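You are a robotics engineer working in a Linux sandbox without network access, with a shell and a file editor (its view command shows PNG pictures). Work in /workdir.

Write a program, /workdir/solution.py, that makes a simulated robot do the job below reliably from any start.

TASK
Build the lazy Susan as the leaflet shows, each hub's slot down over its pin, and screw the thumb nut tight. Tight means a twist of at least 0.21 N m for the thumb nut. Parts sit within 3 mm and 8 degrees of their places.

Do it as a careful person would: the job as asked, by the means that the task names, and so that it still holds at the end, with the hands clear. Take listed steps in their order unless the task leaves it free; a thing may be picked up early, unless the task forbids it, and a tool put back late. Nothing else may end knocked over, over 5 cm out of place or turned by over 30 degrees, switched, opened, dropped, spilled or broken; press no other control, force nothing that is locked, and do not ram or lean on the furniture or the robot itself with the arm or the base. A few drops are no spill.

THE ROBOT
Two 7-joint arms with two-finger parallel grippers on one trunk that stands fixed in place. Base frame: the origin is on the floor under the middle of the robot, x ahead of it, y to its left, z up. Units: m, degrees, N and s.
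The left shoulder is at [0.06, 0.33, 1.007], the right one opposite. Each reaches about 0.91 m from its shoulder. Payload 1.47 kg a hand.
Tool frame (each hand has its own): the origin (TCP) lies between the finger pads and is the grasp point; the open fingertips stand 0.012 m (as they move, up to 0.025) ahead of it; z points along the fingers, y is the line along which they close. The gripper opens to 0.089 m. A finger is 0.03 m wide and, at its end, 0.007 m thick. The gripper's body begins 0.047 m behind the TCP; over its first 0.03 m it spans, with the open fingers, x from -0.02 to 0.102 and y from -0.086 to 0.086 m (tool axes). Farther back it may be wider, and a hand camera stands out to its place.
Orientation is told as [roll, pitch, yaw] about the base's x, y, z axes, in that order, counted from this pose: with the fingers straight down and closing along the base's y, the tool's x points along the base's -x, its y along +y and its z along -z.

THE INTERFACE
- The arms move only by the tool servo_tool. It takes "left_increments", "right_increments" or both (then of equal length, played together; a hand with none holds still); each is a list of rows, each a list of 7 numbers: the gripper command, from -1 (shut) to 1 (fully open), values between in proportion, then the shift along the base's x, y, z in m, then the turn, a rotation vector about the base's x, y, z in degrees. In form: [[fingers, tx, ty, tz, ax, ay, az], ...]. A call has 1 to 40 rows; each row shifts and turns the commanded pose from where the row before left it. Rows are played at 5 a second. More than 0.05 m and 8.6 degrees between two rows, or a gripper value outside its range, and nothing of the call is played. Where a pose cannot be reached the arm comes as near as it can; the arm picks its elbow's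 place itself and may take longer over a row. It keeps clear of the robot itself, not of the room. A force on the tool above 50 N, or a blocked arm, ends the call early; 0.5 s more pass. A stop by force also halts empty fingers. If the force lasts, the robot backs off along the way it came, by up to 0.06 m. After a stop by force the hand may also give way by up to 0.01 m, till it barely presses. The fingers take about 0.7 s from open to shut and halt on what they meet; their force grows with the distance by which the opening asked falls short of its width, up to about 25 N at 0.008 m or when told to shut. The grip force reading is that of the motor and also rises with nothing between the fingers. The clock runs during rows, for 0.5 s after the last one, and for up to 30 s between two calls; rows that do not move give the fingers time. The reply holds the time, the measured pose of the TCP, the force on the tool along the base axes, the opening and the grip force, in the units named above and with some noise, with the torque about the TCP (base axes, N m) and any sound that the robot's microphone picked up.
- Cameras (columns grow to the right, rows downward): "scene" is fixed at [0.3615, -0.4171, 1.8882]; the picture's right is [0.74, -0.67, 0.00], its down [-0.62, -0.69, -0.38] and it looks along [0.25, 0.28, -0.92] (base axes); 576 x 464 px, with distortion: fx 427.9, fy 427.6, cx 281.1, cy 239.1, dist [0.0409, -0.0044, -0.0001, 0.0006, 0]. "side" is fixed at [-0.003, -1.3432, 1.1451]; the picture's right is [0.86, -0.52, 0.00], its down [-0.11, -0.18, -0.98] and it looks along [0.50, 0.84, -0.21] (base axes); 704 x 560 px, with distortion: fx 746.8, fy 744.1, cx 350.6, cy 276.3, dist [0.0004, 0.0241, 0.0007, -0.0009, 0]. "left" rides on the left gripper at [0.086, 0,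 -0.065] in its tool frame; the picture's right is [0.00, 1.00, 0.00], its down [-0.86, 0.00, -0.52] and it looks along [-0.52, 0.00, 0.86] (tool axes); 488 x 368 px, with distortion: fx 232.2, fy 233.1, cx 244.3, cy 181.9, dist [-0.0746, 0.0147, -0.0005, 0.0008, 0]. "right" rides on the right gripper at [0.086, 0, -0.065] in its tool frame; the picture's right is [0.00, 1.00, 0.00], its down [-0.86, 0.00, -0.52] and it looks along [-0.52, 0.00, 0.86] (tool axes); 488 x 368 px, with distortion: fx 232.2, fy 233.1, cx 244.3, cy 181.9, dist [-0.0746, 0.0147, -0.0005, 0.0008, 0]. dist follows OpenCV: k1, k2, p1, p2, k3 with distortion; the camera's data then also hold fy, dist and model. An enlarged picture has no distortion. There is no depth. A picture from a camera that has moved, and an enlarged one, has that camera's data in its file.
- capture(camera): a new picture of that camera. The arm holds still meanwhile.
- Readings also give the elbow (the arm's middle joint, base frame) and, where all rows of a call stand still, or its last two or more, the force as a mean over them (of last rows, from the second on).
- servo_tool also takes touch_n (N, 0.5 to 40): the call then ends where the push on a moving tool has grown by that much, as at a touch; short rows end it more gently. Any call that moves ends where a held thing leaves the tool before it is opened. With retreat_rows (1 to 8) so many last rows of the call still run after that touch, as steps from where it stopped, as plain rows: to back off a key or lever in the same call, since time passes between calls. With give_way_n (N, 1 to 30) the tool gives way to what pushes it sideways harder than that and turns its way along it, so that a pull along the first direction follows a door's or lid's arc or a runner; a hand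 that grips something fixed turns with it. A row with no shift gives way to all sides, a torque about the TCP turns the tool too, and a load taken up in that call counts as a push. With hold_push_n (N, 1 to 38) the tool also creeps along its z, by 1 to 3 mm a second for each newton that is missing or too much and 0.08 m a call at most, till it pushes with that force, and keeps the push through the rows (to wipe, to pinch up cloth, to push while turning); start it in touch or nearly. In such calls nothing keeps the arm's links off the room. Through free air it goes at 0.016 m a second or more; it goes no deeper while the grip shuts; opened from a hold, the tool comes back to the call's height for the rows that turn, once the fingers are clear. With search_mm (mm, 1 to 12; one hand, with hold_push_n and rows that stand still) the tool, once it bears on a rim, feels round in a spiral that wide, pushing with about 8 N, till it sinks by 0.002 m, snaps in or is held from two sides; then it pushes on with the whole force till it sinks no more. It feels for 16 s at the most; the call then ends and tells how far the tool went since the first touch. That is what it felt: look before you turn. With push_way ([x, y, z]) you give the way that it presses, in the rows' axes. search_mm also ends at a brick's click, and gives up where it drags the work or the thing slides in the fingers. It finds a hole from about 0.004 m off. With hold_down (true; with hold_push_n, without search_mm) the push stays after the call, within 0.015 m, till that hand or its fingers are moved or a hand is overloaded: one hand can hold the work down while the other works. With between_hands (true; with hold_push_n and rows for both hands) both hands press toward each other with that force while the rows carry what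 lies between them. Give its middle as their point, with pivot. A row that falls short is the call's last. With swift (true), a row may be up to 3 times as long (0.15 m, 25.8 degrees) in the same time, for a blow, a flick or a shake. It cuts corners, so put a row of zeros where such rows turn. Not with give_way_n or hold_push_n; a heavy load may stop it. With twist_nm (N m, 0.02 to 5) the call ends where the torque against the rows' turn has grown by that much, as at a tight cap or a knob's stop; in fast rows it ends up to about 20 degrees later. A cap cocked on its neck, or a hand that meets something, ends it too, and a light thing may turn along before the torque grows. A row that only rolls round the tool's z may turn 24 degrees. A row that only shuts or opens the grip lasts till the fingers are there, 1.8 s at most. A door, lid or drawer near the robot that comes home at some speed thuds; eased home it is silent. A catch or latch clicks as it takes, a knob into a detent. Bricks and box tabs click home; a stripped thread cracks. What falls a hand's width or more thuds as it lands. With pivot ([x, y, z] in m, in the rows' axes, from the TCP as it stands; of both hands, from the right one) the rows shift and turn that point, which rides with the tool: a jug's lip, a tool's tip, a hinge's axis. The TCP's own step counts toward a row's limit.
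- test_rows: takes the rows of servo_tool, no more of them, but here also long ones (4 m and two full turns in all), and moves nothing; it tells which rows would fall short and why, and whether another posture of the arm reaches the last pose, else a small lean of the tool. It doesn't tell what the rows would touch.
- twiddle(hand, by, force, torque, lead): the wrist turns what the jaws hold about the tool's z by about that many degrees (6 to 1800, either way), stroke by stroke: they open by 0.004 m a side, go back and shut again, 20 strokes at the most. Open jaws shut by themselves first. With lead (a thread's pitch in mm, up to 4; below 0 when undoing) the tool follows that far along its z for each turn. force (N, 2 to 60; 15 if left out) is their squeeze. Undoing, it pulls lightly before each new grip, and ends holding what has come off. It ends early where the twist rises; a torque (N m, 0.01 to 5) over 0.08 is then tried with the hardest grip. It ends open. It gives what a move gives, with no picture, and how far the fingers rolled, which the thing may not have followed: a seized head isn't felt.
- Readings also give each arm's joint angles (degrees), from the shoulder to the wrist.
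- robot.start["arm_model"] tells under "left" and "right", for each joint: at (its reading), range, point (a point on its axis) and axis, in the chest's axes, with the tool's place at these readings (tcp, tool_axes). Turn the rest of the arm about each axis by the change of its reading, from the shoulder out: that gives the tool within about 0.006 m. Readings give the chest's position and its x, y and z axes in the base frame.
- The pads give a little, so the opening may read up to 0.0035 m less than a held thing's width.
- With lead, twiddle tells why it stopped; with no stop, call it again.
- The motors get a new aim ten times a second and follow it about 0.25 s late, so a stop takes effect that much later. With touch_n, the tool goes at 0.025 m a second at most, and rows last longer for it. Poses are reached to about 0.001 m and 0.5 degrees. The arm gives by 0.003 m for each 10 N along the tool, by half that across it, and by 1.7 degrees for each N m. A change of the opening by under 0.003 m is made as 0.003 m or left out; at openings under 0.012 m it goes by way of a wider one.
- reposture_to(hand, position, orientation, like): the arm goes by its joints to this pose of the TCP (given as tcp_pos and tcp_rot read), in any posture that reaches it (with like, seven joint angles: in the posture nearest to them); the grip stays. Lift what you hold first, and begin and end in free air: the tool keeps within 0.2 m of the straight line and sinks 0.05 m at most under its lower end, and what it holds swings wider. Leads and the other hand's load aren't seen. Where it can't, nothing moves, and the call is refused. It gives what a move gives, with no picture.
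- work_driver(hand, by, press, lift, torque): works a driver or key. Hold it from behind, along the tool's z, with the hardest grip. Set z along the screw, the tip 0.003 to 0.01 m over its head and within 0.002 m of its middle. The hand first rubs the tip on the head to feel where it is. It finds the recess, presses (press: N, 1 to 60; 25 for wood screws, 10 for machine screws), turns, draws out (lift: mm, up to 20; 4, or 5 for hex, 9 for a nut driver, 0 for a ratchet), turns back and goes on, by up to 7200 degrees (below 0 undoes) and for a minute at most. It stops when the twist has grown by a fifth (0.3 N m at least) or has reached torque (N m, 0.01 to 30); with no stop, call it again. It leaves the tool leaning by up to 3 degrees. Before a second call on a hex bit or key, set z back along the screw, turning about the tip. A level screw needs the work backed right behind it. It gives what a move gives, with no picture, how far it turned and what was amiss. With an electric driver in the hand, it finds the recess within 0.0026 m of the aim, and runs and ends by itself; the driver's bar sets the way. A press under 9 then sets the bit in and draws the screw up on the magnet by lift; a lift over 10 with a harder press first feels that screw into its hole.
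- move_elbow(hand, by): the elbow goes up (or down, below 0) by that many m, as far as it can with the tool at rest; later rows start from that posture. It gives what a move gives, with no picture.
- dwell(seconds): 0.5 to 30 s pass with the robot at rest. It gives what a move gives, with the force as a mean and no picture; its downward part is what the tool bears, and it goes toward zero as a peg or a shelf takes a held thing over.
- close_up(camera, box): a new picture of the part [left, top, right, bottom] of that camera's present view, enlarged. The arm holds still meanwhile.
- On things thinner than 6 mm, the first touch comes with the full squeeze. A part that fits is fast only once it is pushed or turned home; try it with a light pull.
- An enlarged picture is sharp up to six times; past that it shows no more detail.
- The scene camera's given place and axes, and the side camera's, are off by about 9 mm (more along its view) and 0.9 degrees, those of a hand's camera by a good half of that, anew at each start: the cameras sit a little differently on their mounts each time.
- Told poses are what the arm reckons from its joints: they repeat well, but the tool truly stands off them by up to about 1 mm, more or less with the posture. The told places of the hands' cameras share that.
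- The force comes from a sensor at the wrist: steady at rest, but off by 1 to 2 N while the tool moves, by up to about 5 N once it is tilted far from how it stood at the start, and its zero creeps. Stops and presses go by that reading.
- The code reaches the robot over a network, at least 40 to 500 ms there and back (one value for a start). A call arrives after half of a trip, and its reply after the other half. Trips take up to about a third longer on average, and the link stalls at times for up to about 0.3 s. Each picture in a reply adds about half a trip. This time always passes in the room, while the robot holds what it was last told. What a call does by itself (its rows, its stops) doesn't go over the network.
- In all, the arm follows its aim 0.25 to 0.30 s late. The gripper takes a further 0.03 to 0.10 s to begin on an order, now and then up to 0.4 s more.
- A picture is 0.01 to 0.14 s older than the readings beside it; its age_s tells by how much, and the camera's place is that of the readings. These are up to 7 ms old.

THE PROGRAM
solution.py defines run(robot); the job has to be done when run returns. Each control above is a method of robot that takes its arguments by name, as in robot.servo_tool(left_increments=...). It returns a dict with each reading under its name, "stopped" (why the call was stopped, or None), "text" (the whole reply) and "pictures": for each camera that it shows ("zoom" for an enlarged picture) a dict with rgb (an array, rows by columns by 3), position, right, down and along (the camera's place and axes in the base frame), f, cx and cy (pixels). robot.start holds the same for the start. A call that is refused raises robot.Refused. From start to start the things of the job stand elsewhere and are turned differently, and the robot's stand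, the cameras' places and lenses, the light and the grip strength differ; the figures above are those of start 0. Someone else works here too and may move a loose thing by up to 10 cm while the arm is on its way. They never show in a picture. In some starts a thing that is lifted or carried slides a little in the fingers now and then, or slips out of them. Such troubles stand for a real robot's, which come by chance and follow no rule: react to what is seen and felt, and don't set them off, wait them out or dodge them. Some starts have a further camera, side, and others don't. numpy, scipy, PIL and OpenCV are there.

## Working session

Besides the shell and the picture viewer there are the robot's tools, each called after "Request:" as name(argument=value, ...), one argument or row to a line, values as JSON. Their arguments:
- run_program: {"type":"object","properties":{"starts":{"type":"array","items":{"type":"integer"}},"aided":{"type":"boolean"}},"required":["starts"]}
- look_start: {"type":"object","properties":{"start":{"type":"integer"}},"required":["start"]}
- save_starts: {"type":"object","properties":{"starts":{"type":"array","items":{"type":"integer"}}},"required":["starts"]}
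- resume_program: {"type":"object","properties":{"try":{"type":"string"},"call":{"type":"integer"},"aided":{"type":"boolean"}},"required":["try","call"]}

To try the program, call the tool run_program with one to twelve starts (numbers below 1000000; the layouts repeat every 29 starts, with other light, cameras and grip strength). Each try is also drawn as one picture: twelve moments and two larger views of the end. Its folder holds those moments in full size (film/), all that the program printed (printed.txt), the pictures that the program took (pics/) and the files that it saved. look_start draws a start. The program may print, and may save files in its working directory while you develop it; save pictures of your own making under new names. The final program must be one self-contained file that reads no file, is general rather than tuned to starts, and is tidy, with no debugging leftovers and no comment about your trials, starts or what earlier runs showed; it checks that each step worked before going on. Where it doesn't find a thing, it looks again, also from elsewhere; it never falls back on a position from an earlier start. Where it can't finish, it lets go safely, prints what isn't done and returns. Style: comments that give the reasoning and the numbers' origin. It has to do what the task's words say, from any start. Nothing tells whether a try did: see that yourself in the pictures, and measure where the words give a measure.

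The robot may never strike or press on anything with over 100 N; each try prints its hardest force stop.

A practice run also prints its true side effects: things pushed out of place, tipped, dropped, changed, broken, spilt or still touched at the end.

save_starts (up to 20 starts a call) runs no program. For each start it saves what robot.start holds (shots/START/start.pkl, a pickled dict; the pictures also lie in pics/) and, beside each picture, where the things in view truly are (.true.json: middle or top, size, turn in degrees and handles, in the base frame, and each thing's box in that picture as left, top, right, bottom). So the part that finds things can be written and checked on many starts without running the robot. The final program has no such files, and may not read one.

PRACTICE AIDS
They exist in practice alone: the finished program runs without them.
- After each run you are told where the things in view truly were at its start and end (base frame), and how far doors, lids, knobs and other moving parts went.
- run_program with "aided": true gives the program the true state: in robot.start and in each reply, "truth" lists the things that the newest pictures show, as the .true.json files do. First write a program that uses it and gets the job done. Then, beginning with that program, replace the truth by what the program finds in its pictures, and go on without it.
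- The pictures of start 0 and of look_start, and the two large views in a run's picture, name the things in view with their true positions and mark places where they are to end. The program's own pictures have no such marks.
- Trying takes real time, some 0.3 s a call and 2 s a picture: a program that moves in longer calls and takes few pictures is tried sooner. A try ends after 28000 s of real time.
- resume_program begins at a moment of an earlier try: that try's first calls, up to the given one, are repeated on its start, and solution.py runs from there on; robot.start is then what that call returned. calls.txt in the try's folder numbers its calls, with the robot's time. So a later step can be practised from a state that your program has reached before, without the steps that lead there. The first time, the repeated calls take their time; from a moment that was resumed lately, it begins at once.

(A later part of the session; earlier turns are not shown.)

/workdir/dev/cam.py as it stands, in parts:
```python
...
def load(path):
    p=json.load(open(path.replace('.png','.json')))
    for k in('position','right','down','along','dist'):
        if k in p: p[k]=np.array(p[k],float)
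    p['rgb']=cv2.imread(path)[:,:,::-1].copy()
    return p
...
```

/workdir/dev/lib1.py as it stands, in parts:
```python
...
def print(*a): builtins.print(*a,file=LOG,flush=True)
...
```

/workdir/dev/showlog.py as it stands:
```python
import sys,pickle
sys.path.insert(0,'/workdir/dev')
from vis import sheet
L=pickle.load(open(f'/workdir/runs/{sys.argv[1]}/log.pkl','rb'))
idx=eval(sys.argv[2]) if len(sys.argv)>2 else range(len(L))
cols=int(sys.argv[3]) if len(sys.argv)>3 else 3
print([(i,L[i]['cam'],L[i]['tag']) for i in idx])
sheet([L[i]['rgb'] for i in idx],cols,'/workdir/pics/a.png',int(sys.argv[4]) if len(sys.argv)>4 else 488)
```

View /workdir/pics/a.png

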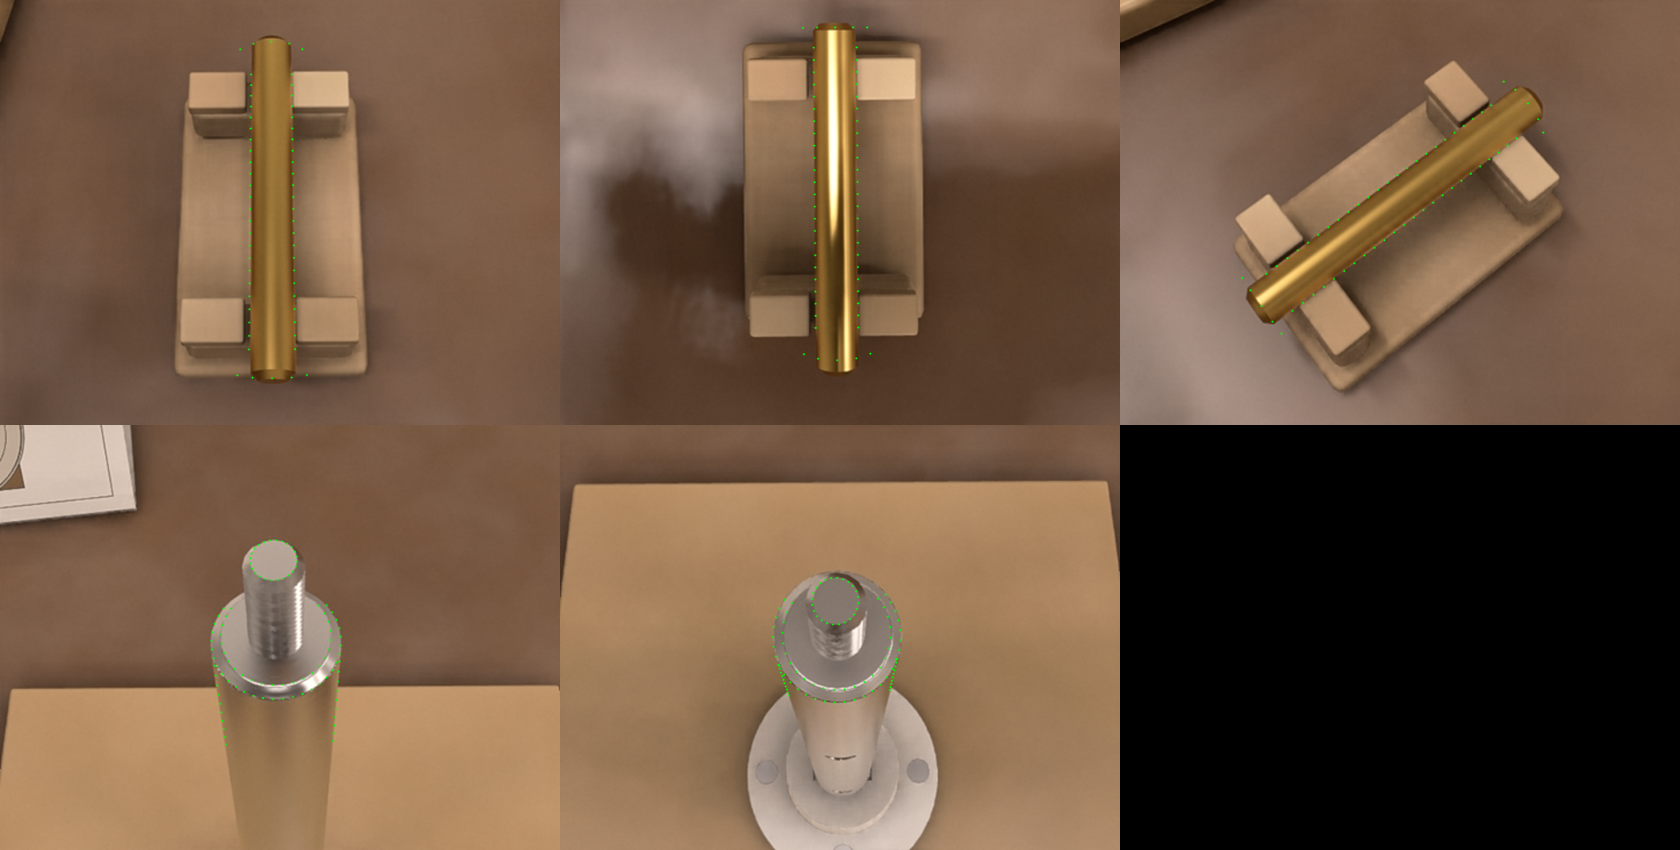

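Request:
resume_program(
  try="010_start7",
  call=51,
  aided=true,
)

```text
start 7: the program ran to its end; ended at 105 s after 15 calls; force stops 0; side effects: carousel pin is still touched; picture: runs/011_start7/film.png
truly, at the start (base frame, m): carousel base middle [0.737, -0.105, 0.761], turned -92.0 degrees; carousel pole middle [0.558, -0.1, 0.759], turned 5.0 degrees; shelf pin middle [0.703, 0.054, 0.757], turned -76.0 degrees; shelf hub middle [0.569, 0.124, 0.751], turned -102.0 degrees; bearing ring middle [0.56, 0.191, 0.744], turned -76.0 degrees; carousel shelf middle [0.755, 0.225, 0.755], turned -90.0 degrees; shelf collar middle [0.582, 0.265, 0.747], turned -96.0 degrees; shelf pin middle [0.674, -0.264, 0.757], turned -82.0 degrees; shelf hub middle [0.57, -0.314, 0.751], turned -103.0 degrees; bearing ring middle [0.595, -0.383, 0.744], turned -70.0 degrees; carousel shelf middle [0.784, -0.453, 0.755], turned -81.0 degrees; shelf collar middle [0.542, -0.489, 0.747], turned -88.0 degrees; pivot plate middle [0.574, 0.392, 0.746], turned -112.0 degrees; thumb nut middle [0.581, -0.59, 0.747], turned -67.0 degrees; pole rest middle [0.559, -0.099, 0.749], turned -85.0 degrees; pin rest middle [0.674, -0.263, 0.748], turned -82.0 degrees
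truly, at the end (base frame, m): carousel base middle [0.737, -0.105, 0.761], turned -92.0 degrees; carousel pole middle [0.737, -0.105, 0.892], turned 88.0 degrees; shelf pin middle [0.703, 0.054, 0.757], turned -76.0 degrees; shelf hub middle [0.569, 0.124, 0.751], turned -102.0 degrees; bearing ring middle [0.56, 0.191, 0.744], turned -76.0 degrees; carousel shelf middle [0.755, 0.225, 0.755], turned -90.0 degrees; shelf pin middle [0.697, -0.104, 0.802], turned -92.0 degrees; shelf hub middle [0.57, -0.314, 0.751], turned -103.0 degrees; bearing ring middle [0.595, -0.383, 0.744], turned -70.0 degrees; carousel shelf middle [0.784, -0.453, 0.755], turned -81.0 degrees; shelf collar middle [0.542, -0.489, 0.747], turned -88.0 degrees; pivot plate middle [0.574, 0.392, 0.746], turned -112.0 degrees; thumb nut middle [0.581, -0.59, 0.747], turned -67.0 degrees; pin rest middle [0.703, 0.054, 0.748], turned -76.0 degrees; pole rest middle [0.558, -0.099, 0.749], turned -85.0 degrees; pin rest middle [0.674, -0.264, 0.748], turned -82.0 degrees
```

```bash
cd /workdir && cut -c1-200 runs/011_start7/log.txt | sed -n '4,9p' ; tail -1 runs/011_start7/calls.txt;  python3 dev/showlog.py 011_start7 "range(0,6)" 3 520
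```

```text
 right t 92.6 [ 0.6578 -0.2665  0.7773] err [-0.1 -0.4  0.5] [-0.1 -0.3 -0.2] F [0.1, -0.2, -0.2] M [0.03, -0.05, 0.03] o 0.0204 0.1 [-21  52  30 129   5 -57 -27] 
grip right t 94.7 [ 0.6579 -0.2665  0.7776] err [ 0.  -0.4  0.8] [-0.  -0.3 -0.1] F [0.0, -0.1, -0.1] M [0.02, -0.05, 0.01] o 0.0059 27.1 [-21  52  30 130   5 -57 -27] 
 right t 97.2 [ 0.658  -0.267   0.8169] err [ 0.1 -0.9  0.1] [-0.1 -0.3 -0.1] F [-0.1, -0.2, -0.2] M [0.02, -0.04, 0.03] o 0.0059 27.3 [-22  44  32 133   7 -53 -26] 
 right t 99.2 [ 0.6412 -0.1019  0.8317] err [ 0.3 -0.2 -0.1] [-0.3 -0.3  0.1] F [-0.1, -0.3, -0.3] M [0.03, -0.06, 0.04] o 0.0059 26.9 [ 10  50  34 114  49 -62 -38] 
 right t 101.0 [ 0.6806 -0.1039  0.8223] err [ 0.3 -0.8  0.5] [-0.3 -0.3  0.1] F [-0.1, -0.1, -0.3] M [0.01, -0.07, 0.02] o 0.0059 27.5 [ 10  54  32 106  49 -58 -42] 
 left t 104.2 [0.7    0.0307 0.8194] err [ 0.   0.7 -0.6] [0.5 0.4 0.1] F [-0.6, -0.4, 0.2] M [0.05, -0.02, 0.09] o 0.0888 0.1 [ -7  57  22  97 -59 -30  14] 
66 105.2 s capture
[(0, 'right', 'pre'), (1, 'right', 'grip'), (2, 'right', 'own'), (3, 'left', ''), (4, 'left', 'obs'), (5, 'side', '')]
```

View /workdir/pics/a.png

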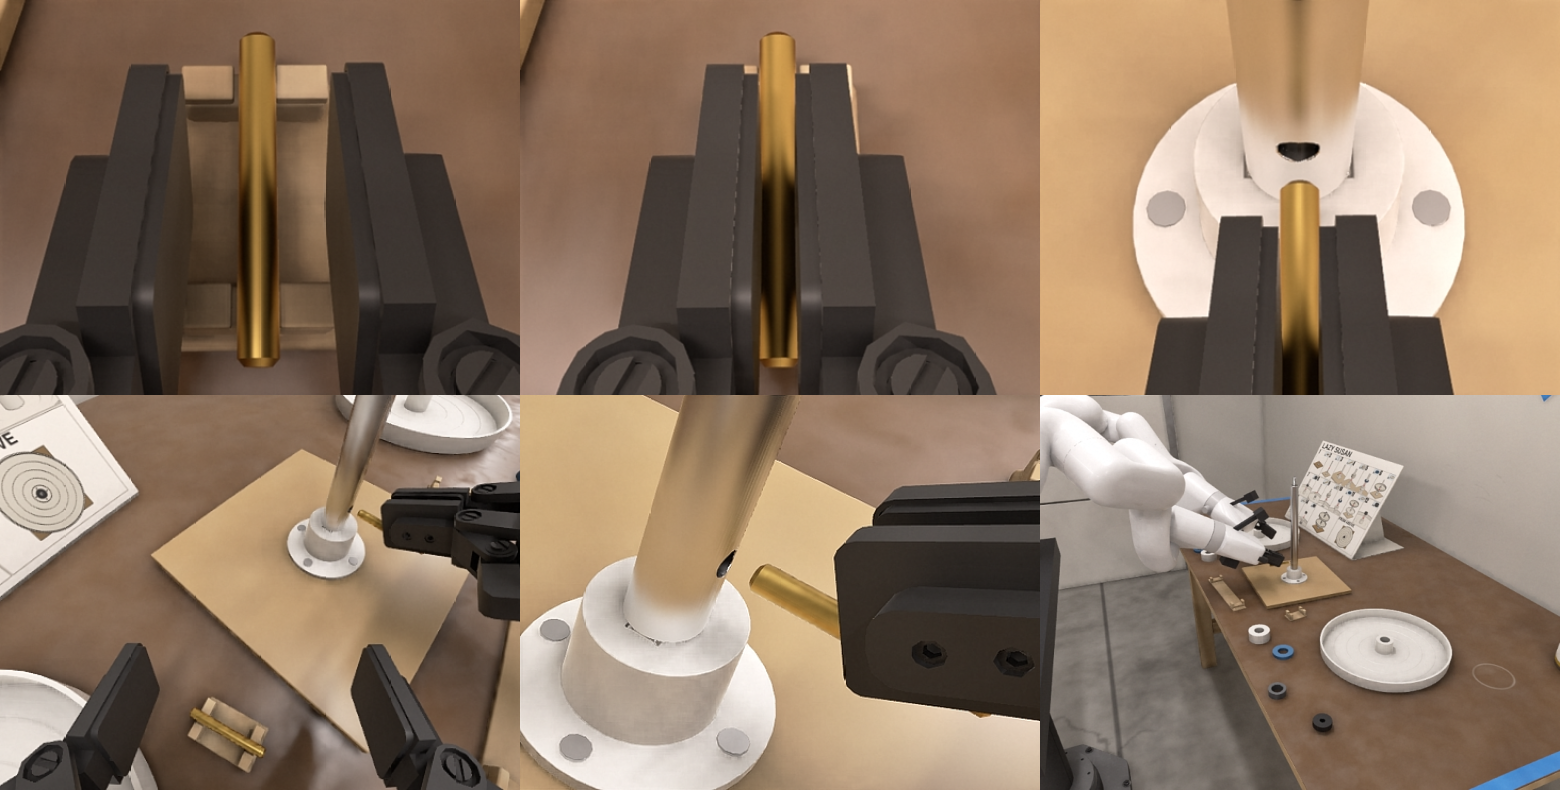

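```bash
cd /workdir; ls; ls dev; cat mk.sh; cat dev/kin.py dev/lib1.py
```

```text
dev
mk.sh
mont.py
pics
runs
shots
solution.py
start0
M7.pkl
cal1.py
cal2.py
cam.py
kin.py
lib0.py
lib1.py
model.py
pin1.py
pole1.py
showlog.py
vis.py
#!/bin/bash
cat dev/model.py dev/kin.py dev/lib1.py - > solution.py
import numpy as np
from scipy.spatial.transform import Rotation as Rot
def rotv(v):
    a=np.linalg.norm(v)
    if a<1e-12: return np.eye(3)
    k=v/a; K=np.array([[0,-k[2],k[1]],[k[2],0,-k[0]],[-k[1],k[0],0]])
    return np.eye(3)+np.sin(a)*K+(1-np.cos(a))*K@K
class Arm:
    def __init__(s,start,h):
        m=start['arm_model'][h]; c=np.array(start['chest position'])
        s.q0=np.radians(m['at']); s.lim=np.radians(m['range'])
        s.pt=np.array(m['point'])+c; s.ax=np.array(m['axis']); s.ax/=np.linalg.norm(s.ax,axis=1)[:,None]
        s.tcp=np.array(m['tcp'])+c; s.R=np.array(m['tool_axes']).T
    def fk(s,q):
        R=np.eye(3); t=np.zeros(3); P=[];A=[]
        for i in range(7):
            P.append(R@s.pt[i]+t); A.append(R@s.ax[i])
            Ri=rotv(s.ax[i]*(q[i]-s.q0[i]))
            t=t+R@(s.pt[i]-Ri@s.pt[i]); R=R@Ri
        return R@s.tcp+t,R@s.R,np.array(P),np.array(A)
    def ik(s,p,R,q,it=80,margin=0.03):
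        q=np.array(q,float)
        for _ in range(it):
            p1,R1,P,A=s.fk(q)
            e=np.r_[p-p1,0.3*Rot.from_matrix(R@R1.T).as_rotvec()]
            if np.linalg.norm(e)<2e-4: break
            J=np.r_[np.cross(A,p1-P).T,0.3*A.T]
            dq=J.T@np.linalg.solve(J@J.T+1e-4*np.eye(6),e)
            dq*=min(1,0.4/np.abs(dq).max())
            q=np.clip(q+dq,s.lim[:,0]+margin,s.lim[:,1]-margin)
        return q,np.linalg.norm(e)
def tool(az,pitch):
    a,p=np.radians([az,pitch])
    z=np.array([np.sin(p)*np.cos(a),np.sin(p)*np.sin(a),-np.cos(p)])
    x=np.array([np.cos(p)*np.cos(a),np.cos(p)*np.sin(a),np.sin(p)])
    return np.c_[x,np.cross(z,x),z]
import numpy as np, pickle, cv2, builtins
LOG=open('log.txt','w')
def print(*a): builtins.print(*a,file=LOG,flush=True)
from scipy.spatial.transform import Rotation as Rot
np.set_printoptions(precision=4,suppress=True,linewidth=200)
import warnings; warnings.simplefilter('ignore')
R0=np.diag([-1.,1.,-1.])
def rz(d): return Rot.from_euler('z',d,degrees=True).as_matrix()
def ry(d): return Rot.from_euler('y',d,degrees=True).as_matrix()
def rx(d): return Rot.from_euler('x',d,degrees=True).as_matrix()
def rpy2R(a): return Rot.from_euler('xyz',a,degrees=True).as_matrix()@R0
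def rpy(R): return [float(v) for v in Rot.from_matrix(R@R0.T).as_euler('xyz',degrees=True)]
def rvec(R): return Rot.from_matrix(R).as_rotvec(degrees=True)
def proj(p,P):
    d=np.array(P)-p['position']
    x=d@p['right']/(d@p['along']); y=d@p['down']/(d@p['along'])
    r2=x*x+y*y; k=p.get('dist',[0]*5)
    s=1+k[0]*r2+k[1]*r2*r2
    return np.array([p['cx']+p['f']*x*s, p['cy']+p.get('fy',p['f'])*y*s])
def gval(w): return float(np.clip(w/0.0445-1,-1,1))
class Bot:
    def __init__(s,robot):
        s.r=robot; s.last=robot.start; s.log=[]
        s.g={h:(-1.0 if s.last[h+'_grasp_force']>5 else gval(s.last[h+'_opening'])) for h in('left','right')}
        s.cmd={h:s.pose(h) for h in s.g}
        s.arm={h:Arm(MODEL,h) for h in s.g}
    def pose(s,h): return np.array(s.last[h+'_tcp_pos']), rpy2R(s.last[h+'_tcp_rot'])
    def say(s,h,tag=''):
        p1,Rb=s.pose(h); p,R=s.cmd[h]; L=s.last
        print(tag,h,'t',L['time'],p1,'err',np.round((p1-p)*1e3,1),np.round(rvec(Rb@R.T),1),'F',L[h+'_ft_force'],'M',L[h+'_moment'],'o',L[h+'_opening'],L[h+'_grasp_force'],np.round(L[h+'_joint angles']).astype(int),L['stopped'] or '')
        ex=[l for l in L['text'].split('\n') if not l.startswith(('left_','right_','time','chest')) and 'joints allow' not in l]
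        if ex: print('   ',ex)
    def play(s,h,rows,**k):
        for i in range(0,len(rows),40):
            s.last=s.r.servo_tool(**{h+'_increments':[[float(v) for v in r] for r in rows[i:i+40]]},**k)
            if s.last['stopped']: s.cmd[h]=s.pose(h); break
        return s.last
    def move(s,h,p,R=None,g=None,step=0.04,ang=8,hold=0,quiet=False,**k):
        p0,Ra=s.cmd[h]
        if g is not None: s.g[h]=g
        if R is None: R=Ra
        d=np.array(p)-p0; rv=rvec(R@Ra.T)
        n=max(1,int(np.ceil(max(np.linalg.norm(d)/step,np.linalg.norm(rv)/ang))))
        s.cmd[h]=(np.array(p,float),R)
        s.play(h,[[s.g[h]]+list(d/n)+list(rv/n)]*n+[[s.g[h],0,0,0,0,0,0]]*hold,**k)
        if not quiet: s.say(h)
        return s.last
    def by(s,h,d,**k): return s.move(h,s.cmd[h][0]+np.array(d),**k)
    def grip(s,h,w,n=2):
        s.g[h]=gval(w); s.play(h,[[s.g[h],0,0,0,0,0,0]]*n); s.say(h,'grip')
    def repo(s,h,p,R,seed=(0,20,0,100,0,0,0)):
        q,e=s.arm[h].ik(np.array(p),R,np.radians(seed))
        s.last=s.r.reposture_to(hand=h,position=[float(v) for v in p],orientation=rpy(R),like=[float(v) for v in np.degrees(q)])
        s.cmd[h]=(np.array(p,float),R); s.say(h,'repo')
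    def keep(s,pic,cam,tag):
        pic=dict(pic); pic['cam']=cam; pic['tag']=tag
        pic['state']={k:v for k,v in s.last.items() if k not in('pictures','text','arm_model')}
        s.log.append(pic); return pic
    def cap(s,cam,tag=''):
        r=s.r.capture(camera=cam); return s.keep(r['pictures'][cam],cam,tag)
    def box(s,cam,box,tag=''):
        r=s.r.close_up(camera=cam,box=[float(b) for b in box]); return s.keep(r['pictures']['zoom'],cam,tag)
    def nominal(s,h):
        p,R=s.pose(h); c,sn=0.8563,0.5165
        return dict(position=p+R@[0.086,0,-0.065],right=R[:,1],down=R@[-c,0,-sn],along=R@[-sn,0,c],f=232.2,fy=233.1,cx=244.3,cy=181.9,dist=[-0.0746,0.0147])
    def zoom(s,cam,P,half,tag=''):
        pic=s.nominal(cam); u=proj(pic,P); H,W=368,488
        w=half*pic['f']/((np.array(P)-pic['position'])@pic['along']); h=w*H/W
        u=np.clip(u,[w,h],[W-w,H-h])
        return s.box(cam,[u[0]-w,u[1]-h,u[0]+w,u[1]+h],tag)
    def dump(s): pickle.dump(s.log,open('log.pkl','wb'))
def things(t,name): return sorted([x for x in t if x['name']==name],key=lambda x:-x['centre'][1])
```

```bash
cd /workdir; cat dev/vis.py; cat dev/cal1.py dev/cal2.py dev/pole1.py; cat dev/showlog.py; sed -n '/^def run/,$p' solution.py
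```

```text
import numpy as np, cv2, pickle
from scipy.spatial.transform import Rotation as Rot
from scipy.optimize import least_squares
np.set_printoptions(precision=4,suppress=True,linewidth=200)
def rotv(v):
    a=np.linalg.norm(v)
    if a<1e-12: return np.eye(3)
    k=np.asarray(v)/a; K=np.array([[0,-k[2],k[1]],[k[2],0,-k[0]],[-k[1],k[0],0]])
    return np.eye(3)+np.sin(a)*K+(1-np.cos(a))*K@K
CAM_AT=np.array([0.086,0,-0.065])
_s,_c=0.5168,0.8561
CAM_AX=np.array([[0,1,0],[-_c,0,-_s],[-_s,0,_c]])   # rows right, down, along in tool axes
class View:
    def __init__(s,pic,mount=None):
        s.pic=pic; s.rgb=pic['rgb']; s.img=cv2.GaussianBlur(pic['rgb'].astype(np.float32),(0,0),0.8)
        s.f=np.array([pic['f'],pic.get('fy',pic['f'])]); s.c=np.array([pic['cx'],pic['cy']])
        s.dist=np.array(pic.get('dist',np.zeros(5)),float)
        s.pos=np.array(pic['position'],float); A=np.array([pic['right'],pic['down'],pic['along']],float)
        u,_,v=np.linalg.svd(A); s.ax=u@v
        s.R=s.ax.T@CAM_AX; s.p=s.pos-s.R@CAM_AT
        if mount is not None: s.mount(mount)
    def mount(s,m):
        s.pos=s.p+s.R@(CAM_AT+m[:3]); s.ax=CAM_AX@rotv(m[3:6]).T@s.R.T
    def project(s,P):
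        q=(np.asarray(P)-s.pos)@s.ax.T; xy=q[...,:2]/q[...,2:]
        x,y=xy[...,0],xy[...,1]; r2=x*x+y*y; k1,k2,p1,p2,k3=s.dist
        k=1+r2*(k1+r2*(k2+r2*k3))
        return np.stack([x*k+2*p1*x*y+p2*(r2+2*x*x),y*k+p1*(r2+2*y*y)+2*p2*x*y],-1)*s.f+s.c
    def sample(s,uv):
        uv=uv.astype(np.float32); sh=uv.shape[:-1]
        return cv2.remap(s.img,uv[...,0].reshape(sh[0],-1),uv[...,1].reshape(sh[0],-1),cv2.INTER_LINEAR,borderMode=cv2.BORDER_REPLICATE).reshape(*sh,3)
    def edges(s,P,T,reach):
        uv=s.project(P); t=s.project(P+1e-4*T)-uv; t/=np.linalg.norm(t,axis=1)[:,None]+1e-12
        n=np.c_[t[:,1],-t[:,0]]
        off=np.arange(-reach-1.5,reach+1.51,0.5)
        g=uv[:,None,None]+off[None,:,None,None]*n[:,None,None]+np.arange(-2,2.1,1)[None,None,:,None]*t[:,None,None]
        prof=s.sample(g).mean(2); d=np.linalg.norm(prof[:,2:]-prof[:,:-2],axis=2); o=off[1:-1]
        pk=(d[:,1:-1]>=d[:,2:])&(d[:,1:-1]>d[:,:-2])
        sc=pk*np.minimum(d[:,1:-1],25)*np.exp(-0.5*(o[1:-1]/(0.8*reach+0.5))**2)
        i=sc.argmax(1)+1; r=np.arange(len(P)); a,b,c=d[r,i-1],d[r,i],d[r,i+1]
        x=o[i]+0.25*(a-c)/np.minimum(a-2*b+c,-1e-6)
        H,W=s.img.shape[:2]
        ok=(sc.max(1)>2)&(uv[:,0]>3)&(uv[:,0]<W-4)&(uv[:,1]>3)&(uv[:,1]<H-4)
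        return uv+x[:,None]*n,n,ok*np.minimum(b/10,1)
def circle(c,r,n=60,R=np.eye(3)):
    a=(np.arange(n)+0.5)*2*np.pi/n; z=np.zeros(n)
    return c+r*np.c_[np.cos(a),np.sin(a),z]@R.T, np.c_[-np.sin(a),np.cos(a),z]@R.T
def seg(a,b,n=10):
    a,b=np.array(a,float),np.array(b,float); t=((np.arange(n)+0.5)/n)[:,None]
    return a+t*(b-a),np.tile((b-a)/np.linalg.norm(b-a),(n,1))
def join(*parts): return np.vstack([p[0] for p in parts]),np.vstack([p[1] for p in parts])
def fit(views,model,x0,reaches=(12,6,3,2),prior=None,scale=None):
    # model(x,view)->(P,T); may change the view's mount
    x=np.array(x0,float)
    for reach in reaches:
        obs=[v.edges(*model(x,v),reach) for v in views]
        def res(x):
            r=[w*((v.project(model(x,v)[0])-e)*n).sum(1) for v,(e,n,w) in zip(views,obs)]
            if prior is not None: r.append(prior(x))
            return np.concatenate(r)
        sol=least_squares(res,x,loss='cauchy',f_scale=max(0.4,reach/5),x_scale=scale if scale is not None else 1e-3,max_nfev=15)
        x=sol.x
    out=[]
    for v,(e,n,w) in zip(views,obs):
        r=((v.project(model(x,v)[0])-e)*n).sum(1); out.append((np.mean((np.abs(r)<1)&(w>0.3)),np.median(np.abs(r[w>0.3])) if (w>0.3).any() else 9))
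    return x,np.array(out)
def draw(v,P,im=None,col=(0,255,0),S=2):
    if im is None: im=cv2.resize(v.rgb,None,fx=S,fy=S,interpolation=cv2.INTER_CUBIC)
    for u in v.project(P):
        if np.all(np.abs(u)<5000): cv2.circle(im,(int((u[0]+.5)*S*16-8),int((u[1]+.5)*S*16-8)),20,col,-1,cv2.LINE_AA,4)
    return im
def sheet(ims,cols,path,w=None):
    w=w or ims[0].shape[1]; h=int(w*0.76)
    ims=[cv2.resize(i,(w,h),interpolation=cv2.INTER_AREA) for i in ims]
    while len(ims)%cols: ims.append(ims[0]*0)
    cv2.imwrite(path,np.vstack([np.hstack(ims[r:r+cols]) for r in range(0,len(ims),cols)])[:,:,::-1])
def unit(v): return np.asarray(v,float)/np.linalg.norm(v)
def flanks(eye,c,R,r,z0,z1,n=20):
    e=R.T@(eye-c); a=np.arctan2(e[1],e[0]); d=np.arccos(r/np.hypot(e[0],e[1]))
    return join(*[seg(c+R@[r*np.cos(t),r*np.sin(t),z0],c+R@[r*np.cos(t),r*np.sin(t),z1],n) for t in(a-d,a+d)])
def arc(c,R,r,z,a0,a1,n=20):
    a=np.linspace(a0,a1,n); o=np.zeros(n)
    return c+np.c_[r*np.cos(a),r*np.sin(a),o+z]@R.T,np.c_[-np.sin(a),np.cos(a),o]@R.T
def socket(c,yaw,a=0.00974,b=0.00442,r=0.0189):
    R=rotv([0,0,yaw]); q=[c+R@[sx*b,sy*a,0] for sx,sy in((1,1),(-1,1),(-1,-1),(1,-1))]
    return join(*[seg(q[i]*.9+q[(i+1)%4]*.1,q[(i+1)%4]*.9+q[i]*.1,12) for i in range(4)],circle(c,r,40))
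from vis import *
L=pickle.load(open('/workdir/runs/006_start7/log.pkl','rb'))
def rz(a): return rotv([0,0,a])
def socket(c,yaw,a=0.0096,b=0.0044,r=0.019,rf=0.035,zf=-0.026):
    R=rz(yaw); q=[c+R@[sx*b,sy*a,0] for sx,sy in((1,1),(-1,1),(-1,-1),(1,-1))]
    return join(*[seg(q[i]*.9+q[(i+1)%4]*.1,q[(i+1)%4]*.9+q[i]*.1,12) for i in range(4)],circle(c,r,40))
M={}
for h in('right','left'):
    V=[View(p) for p in L if p['cam']==h and p['tag']=='mv']
    # per-view coarse: darkest blob
    obs=[]
    for v in V:
        g=v.img.mean(2); m=(cv2.GaussianBlur(g,(0,0),3)<0.72*cv2.medianBlur(g.astype(np.uint8),121))&(v.img[...,0]-v.img[...,2]<45)
        n,lab,st,cen=cv2.connectedComponentsWithStats(m.astype(np.uint8))
        k=1+np.argmin([np.linalg.norm(cen[i]-[244,186])+(1e3 if st[i,4]<1200 else 0) for i in range(1,n)]); obs.append(cen[k])
    def res(x):
        r=[]
        for v,o in zip(V,obs): v.mount(x[:6]); r+=list(v.project(x[6:9])-o)
        return np.r_[r,x[:3]/0.005,x[3:6]/0.01]
    x=least_squares(res,np.r_[np.zeros(6),0.737,-0.105,0.782],loss='cauchy',f_scale=3,x_scale=1e-3).x
    print(h,x*1e3)
    def model(x,v):
        v.mount(x[:6]); return socket(x[6:9],x[9],*x[10:13])
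    x,q=fit(V,model,np.r_[x,np.radians(-2),0.0096,0.0044,0.019],reaches=(10,6,4,3,3))
    print(h,'mount mm',x[:3]*1e3,'deg',np.degrees(x[3:6]),'c',x[6:9],np.degrees(x[9]),x[10:]*1e3); print(q.T)
    M[h]=x
    for v in V:
        v.mount(x[:6])
        y,q=fit([v],lambda y,v:socket(y[:3],y[3],*x[10:13]),x[6:10],reaches=(5,3,2))
        print('   ',np.round((y[:3]-x[6:9])*1e3,2),np.round(np.degrees(y[3]),2),q[0])
pickle.dump(M,open('/workdir/dev/M7.pkl','wb'))
from vis import *
L=pickle.load(open('/workdir/runs/006_start7/log.pkl','rb')); M=pickle.load(open('M7.pkl','rb'))
def finger(w,x):
    a,tip,t,b,tip2,st,t2,b2=x; out=[]
    for s in(1,-1):
        out+=[seg([-a,s*w,tip-0.034],[-a,s*w,tip-0.005],20),seg([-0.011,s*w,tip],[0.010,s*w,tip],14),
              seg([b,s*(w+t),tip-0.016],[b,s*(w+t),tip-0.005],10),seg([b,s*(w+0.003),tip2],[b,s*(w+t-0.001),tip2],4)]
    return join(*out)
ims=[]
for h in('right','left'):
    for tags in(('fl','fr'),('f0.044',),('f0.02',)):
        V=[View(p,M[h][:6]) for p in L if p['cam']==h and p['tag'] in tags]
        w=V[0].pic['state'][h+'_opening']/2
        tip={'fl':0.012,'f0.044':0.0225,'f0.02':0.0245}[tags[0]]
        def model(x,v):
            P,T=finger(w,np.r_[x[:3],0.015,x[3],0,0,0]); return P@v.R.T+v.p,T@v.R.T
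        x,q=fit(V,model,[0.015,tip,0.0075,tip-0.001],reaches=(12,8,5,3,2))
        print(h,w,x*1e3,q.ravel())
        if h=='right':
            for v in V:
                v2=View(v.pic,M[h][:6]); v2.rgb=(255*(v.rgb/255.)**0.6).astype(np.uint8); ims.append(draw(v2,model(x,v)[0]))
sheet(ims,2,'/workdir/pics/a.png',900)
from vis import *
L=pickle.load(open('/workdir/runs/009_start7/log.pkl','rb')); M=pickle.load(open('M7.pkl','rb'))
V=[View(L[i],M['left'][:6]) for i in(2,4)]
x,q=fit(V,lambda x,v:socket(x[:3],x[3]),M['left'][6:10],reaches=(6,4,2)); print('socket',x[:3],np.degrees(x[3]),q.ravel()); xs=x
def pole(v,c,R,a,b,l,hz,hr):
    e=R.T@(v.pos-c); az=np.arctan2(e[1],e[0]); out=[flanks(v.pos,c,R,0.0095,0.002,0.05),arc(c,R,0.0095,0,az-1.3,az+1.3)]
    sx,sy=np.sign(e[:2]); ys=[(sx,1),(sx,-1)]+([(-sx,sy)] if abs(e[1])>0.05 else [])
    for i,j in ys: out.append(seg(c+R@[i*b,j*a,-l+0.002],c+R@[i*b,j*a,-0.004],14))
    out.append(seg(c+R@[sx*b,-a*.85,-l],c+R@[sx*b,a*.85,-l],14))
    if abs(e[1])>0.05: out.append(seg(c+R@[-b*.7,sy*a,-l],c+R@[b*.7,sy*a,-l],6))
    t=np.linspace(0,2*np.pi,24,endpoint=False); y=hr*np.cos(t); X=sx*np.sqrt(0.0095**2-y*y)
    T=np.c_[y*np.sin(t)*hr/X,-hr*np.sin(t),hr*np.cos(t)]
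    out.append((c+np.c_[X,y,hz+hr*np.sin(t)]@R.T,T/np.linalg.norm(T,axis=1)[:,None]@R.T))
    return join(*out)
def model(x,v): return pole(v,x[:3],rotv([x[3],x[4],0])@rotv([0,0,x[5]]),*x[6:])
x,q=fit(V,model,[0.7366,-0.1067,0.8145,0,0,np.radians(3),0.0088,0.004,0.025,0.021,0.0038],reaches=(8,6,4,3,2),scale=[1e-3]*3+[1e-2]*3+[1e-3]*5)
print(x[:3],np.degrees(x[3:6]),x[6:]*1e3,q.ravel())
sheet([draw(v,socket(xs[:3],xs[3])[0],draw(v,model(x,v)[0]),(255,0,0)) for v in V],2,'/workdir/pics/a.png',800)
import sys,pickle
sys.path.insert(0,'/workdir/dev')
from vis import sheet
L=pickle.load(open(f'/workdir/runs/{sys.argv[1]}/log.pkl','rb'))
idx=eval(sys.argv[2]) if len(sys.argv)>2 else range(len(L))
cols=int(sys.argv[3]) if len(sys.argv)>3 else 3
print([(i,L[i]['cam'],L[i]['tag']) for i in idx])
sheet([L[i]['rgb'] for i in idx],cols,'/workdir/pics/a.png',int(sys.argv[4]) if len(sys.argv)>4 else 488)
def run(robot):
    b=Bot(robot); h='right'
    pin=np.array([0.6745,-0.2638,0.7565]); yaw=8
    R=tool(yaw,60); u=rz(yaw)[:,0]
    corner=R@[-0.015,0,0.0246]
    p=pin-0.003*u-[0,0,0.005]-corner
    b.move(h,[0.62,-0.2,1.05],R); b.move(h,p+[0,0,0.05],R,g=gval(0.02))
    b.move(h,p+[0,0,0.012],step=0.02); b.move(h,p,step=0.002,touch_n=2)
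    b.zoom(h,pin,0.04,'pre')
    b.grip(h,0,3); b.zoom(h,pin,0.04,'grip')
    b.by(h,[0,0,0.04],step=0.01,hold=2)
    rel=R.T@(pin-p)
    H=np.array([0.7376,-0.1051,0.8015]); R2=tool(-2,60); u=rz(-2)[:,0]
    b.move(h,H-u*0.08-R2@rel+[0,0,0.01],R2)
    b.move(h,H-u*(0.0095+0.025+0.006)-R2@rel,R2,step=0.01)
    b.zoom(h,H-u*0.015,0.04,'own')
    b.move('left',[0.70,0.03,0.82],tool(-50,62)); b.cap('left'); b.zoom('left',H-u*0.02,0.05,'obs')
    b.cap('side')
    b.dump()
```

View /workdir/start0/pics/000_scene.png

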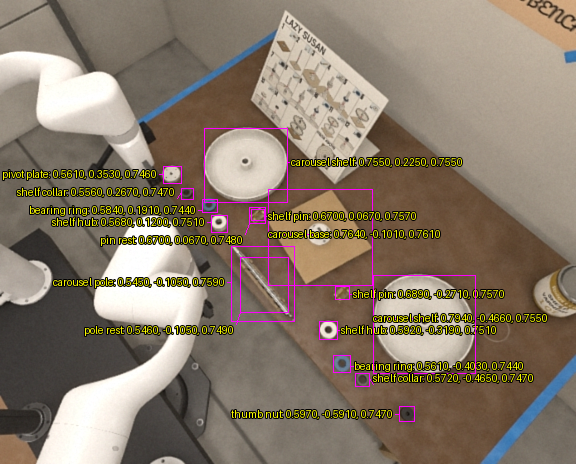

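```bash
cd /workdir; ls runs runs/011_start7 pics; cat runs/011_start7/log.txt; python3 -c "
import json
t=json.load(open('shots/7/pics/000_scene.true.json'))
t=t if isinstance(t,list) else t.get('things',t)
for x in t: print(x)
"
```

```text
pics:
a.png
b.png
leaf.png
scenes0.png
scenes1.png
scenes2.png

runs:
003_start7
004_start7
005_start7
006_start7
007_start7
008_start7
009_start7
010_start7
011_start7

runs/011_start7:
calls.txt
film
film.png
log.pkl
log.txt
pics
printed.txt
solution.py
 right t 86.3 [ 0.6209 -0.1996  1.051 ] err [0.9 0.4 1. ] [ 0.1 -0.2  0.2] F [-0.1, -0.2, -0.2] M [0.02, -0.07, 0.02] o 0.0888 0.0 [-20  -3  42 137  39 -18 -29] 
 right t 88.3 [ 0.6587 -0.2661  0.8279] err [0.8 0.  1.1] [-0.  -0.4 -0.1] F [-0.1, -0.3, -0.3] M [0.03, -0.06, 0.04] o 0.0204 0.0 [-23  42  33 133   8 -52 -26] 
 right t 90.3 [ 0.6585 -0.2668  0.7893] err [ 0.6 -0.7  0.5] [-0.1 -0.3 -0.1] F [0.0, -0.2, 0.0] M [0.02, -0.04, 0.03] o 0.0204 0.0 [-21  50  31 130   6 -56 -27] 
 right t 92.6 [ 0.6578 -0.2665  0.7773] err [-0.1 -0.4  0.5] [-0.1 -0.3 -0.2] F [0.1, -0.2, -0.2] M [0.03, -0.05, 0.03] o 0.0204 0.1 [-21  52  30 129   5 -57 -27] 
grip right t 94.7 [ 0.6579 -0.2665  0.7776] err [ 0.  -0.4  0.8] [-0.  -0.3 -0.1] F [0.0, -0.1, -0.1] M [0.02, -0.05, 0.01] o 0.0059 27.1 [-21  52  30 130   5 -57 -27] 
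 right t 97.2 [ 0.658  -0.267   0.8169] err [ 0.1 -0.9  0.1] [-0.1 -0.3 -0.1] F [-0.1, -0.2, -0.2] M [0.02, -0.04, 0.03] o 0.0059 27.3 [-22  44  32 133   7 -53 -26] 
 right t 99.2 [ 0.6412 -0.1019  0.8317] err [ 0.3 -0.2 -0.1] [-0.3 -0.3  0.1] F [-0.1, -0.3, -0.3] M [0.03, -0.06, 0.04] o 0.0059 26.9 [ 10  50  34 114  49 -62 -38] 
 right t 101.0 [ 0.6806 -0.1039  0.8223] err [ 0.3 -0.8  0.5] [-0.3 -0.3  0.1] F [-0.1, -0.1, -0.3] M [0.01, -0.07, 0.02] o 0.0059 27.5 [ 10  54  32 106  49 -58 -42] 
 left t 104.2 [0.7    0.0307 0.8194] err [ 0.   0.7 -0.6] [0.5 0.4 0.1] F [-0.6, -0.4, 0.2] M [0.05, -0.02, 0.09] o 0.0888 0.1 [ -7  57  22  97 -59 -30  14] 
{'name': 'carousel base', 'centre': [0.737, -0.105, 0.761], 'size': [0.22, 0.22, 0.042], 'yaw': -92.0, 'tilt': 0, 'foot_top_z': [0.74, 0.782], 'box': [243, 161, 341, 258]}
{'name': 'carousel pole', 'centre': [0.558, -0.1, 0.759], 'size': [0.019, 0.019, 0.271], 'yaw': 5.0, 'tilt': 90, 'foot_top_z': [0.749, 0.77], 'box': [232, 278, 350, 296]}
{'name': 'shelf pin', 'centre': [0.703, 0.054, 0.757], 'size': [0.006, 0.006, 0.05], 'yaw': -76.0, 'tilt': 90, 'foot_top_z': [0.753, 0.76], 'box': [219, 214, 227, 235]}
{'name': 'shelf hub', 'centre': [0.569, 0.124, 0.751], 'size': [0.044, 0.044, 0.022], 'yaw': -102.0, 'tilt': 0, 'foot_top_z': [0.74, 0.762], 'box': [183, 273, 203, 293]}
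{'name': 'bearing ring', 'centre': [0.56, 0.191, 0.744], 'size': [0.042, 0.042, 0.008], 'yaw': -76.0, 'tilt': 0, 'foot_top_z': [0.74, 0.748], 'box': [154, 278, 174, 297]}
{'name': 'carousel shelf', 'centre': [0.755, 0.225, 0.755], 'size': [0.256, 0.256, 0.03], 'yaw': -90.0, 'tilt': 0, 'foot_top_z': [0.74, 0.77], 'box': [88, 144, 204, 259]}
{'name': 'shelf collar', 'centre': [0.582, 0.265, 0.747], 'size': [0.032, 0.032, 0.014], 'yaw': -96.0, 'tilt': 0, 'foot_top_z': [0.74, 0.754], 'box': [123, 271, 139, 285]}
{'name': 'shelf pin', 'centre': [0.674, -0.264, 0.757], 'size': [0.006, 0.006, 0.05], 'yaw': -82.0, 'tilt': 90, 'foot_top_z': [0.753, 0.76], 'box': [359, 225, 364, 247]}
{'name': 'shelf hub', 'centre': [0.57, -0.314, 0.751], 'size': [0.044, 0.044, 0.022], 'yaw': -103.0, 'tilt': 0, 'foot_top_z': [0.74, 0.762], 'box': [373, 270, 394, 290]}
{'name': 'bearing ring', 'centre': [0.595, -0.383, 0.744], 'size': [0.042, 0.042, 0.008], 'yaw': -70.0, 'tilt': 0, 'foot_top_z': [0.74, 0.748], 'box': [402, 260, 421, 278]}
{'name': 'carousel shelf', 'centre': [0.784, -0.453, 0.755], 'size': [0.256, 0.256, 0.03], 'yaw': -81.0, 'tilt': 0, 'foot_top_z': [0.74, 0.77], 'box': [386, 131, 499, 242]}
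{'name': 'shelf collar', 'centre': [0.542, -0.489, 0.747], 'size': [0.032, 0.032, 0.014], 'yaw': -88.0, 'tilt': 0, 'foot_top_z': [0.74, 0.754], 'box': [450, 284, 465, 298]}
{'name': 'pivot plate', 'centre': [0.574, 0.392, 0.746], 'size': [0.054, 0.054, 0.012], 'yaw': -112.0, 'tilt': 0, 'foot_top_z': [0.74, 0.752], 'box': [61, 271, 87, 295]}
{'name': 'thumb nut', 'centre': [0.581, -0.59, 0.747], 'size': [0.032, 0.032, 0.015], 'yaw': -67.0, 'tilt': 0, 'foot_top_z': [0.74, 0.755], 'box': [493, 267, 508, 282]}
{'name': 'pole rest', 'centre': [0.559, -0.099, 0.749], 'size': [0.18, 0.032, 0.018], 'yaw': -85.0, 'tilt': 0, 'foot_top_z': [0.74, 0.758], 'box': [251, 275, 329, 297]}
{'name': 'pin rest', 'centre': [0.674, -0.263, 0.748], 'size': [0.028, 0.044, 0.017], 'yaw': -82.0, 'tilt': 0, 'foot_top_z': [0.74, 0.757], 'box': [353, 226, 367, 246]}
```

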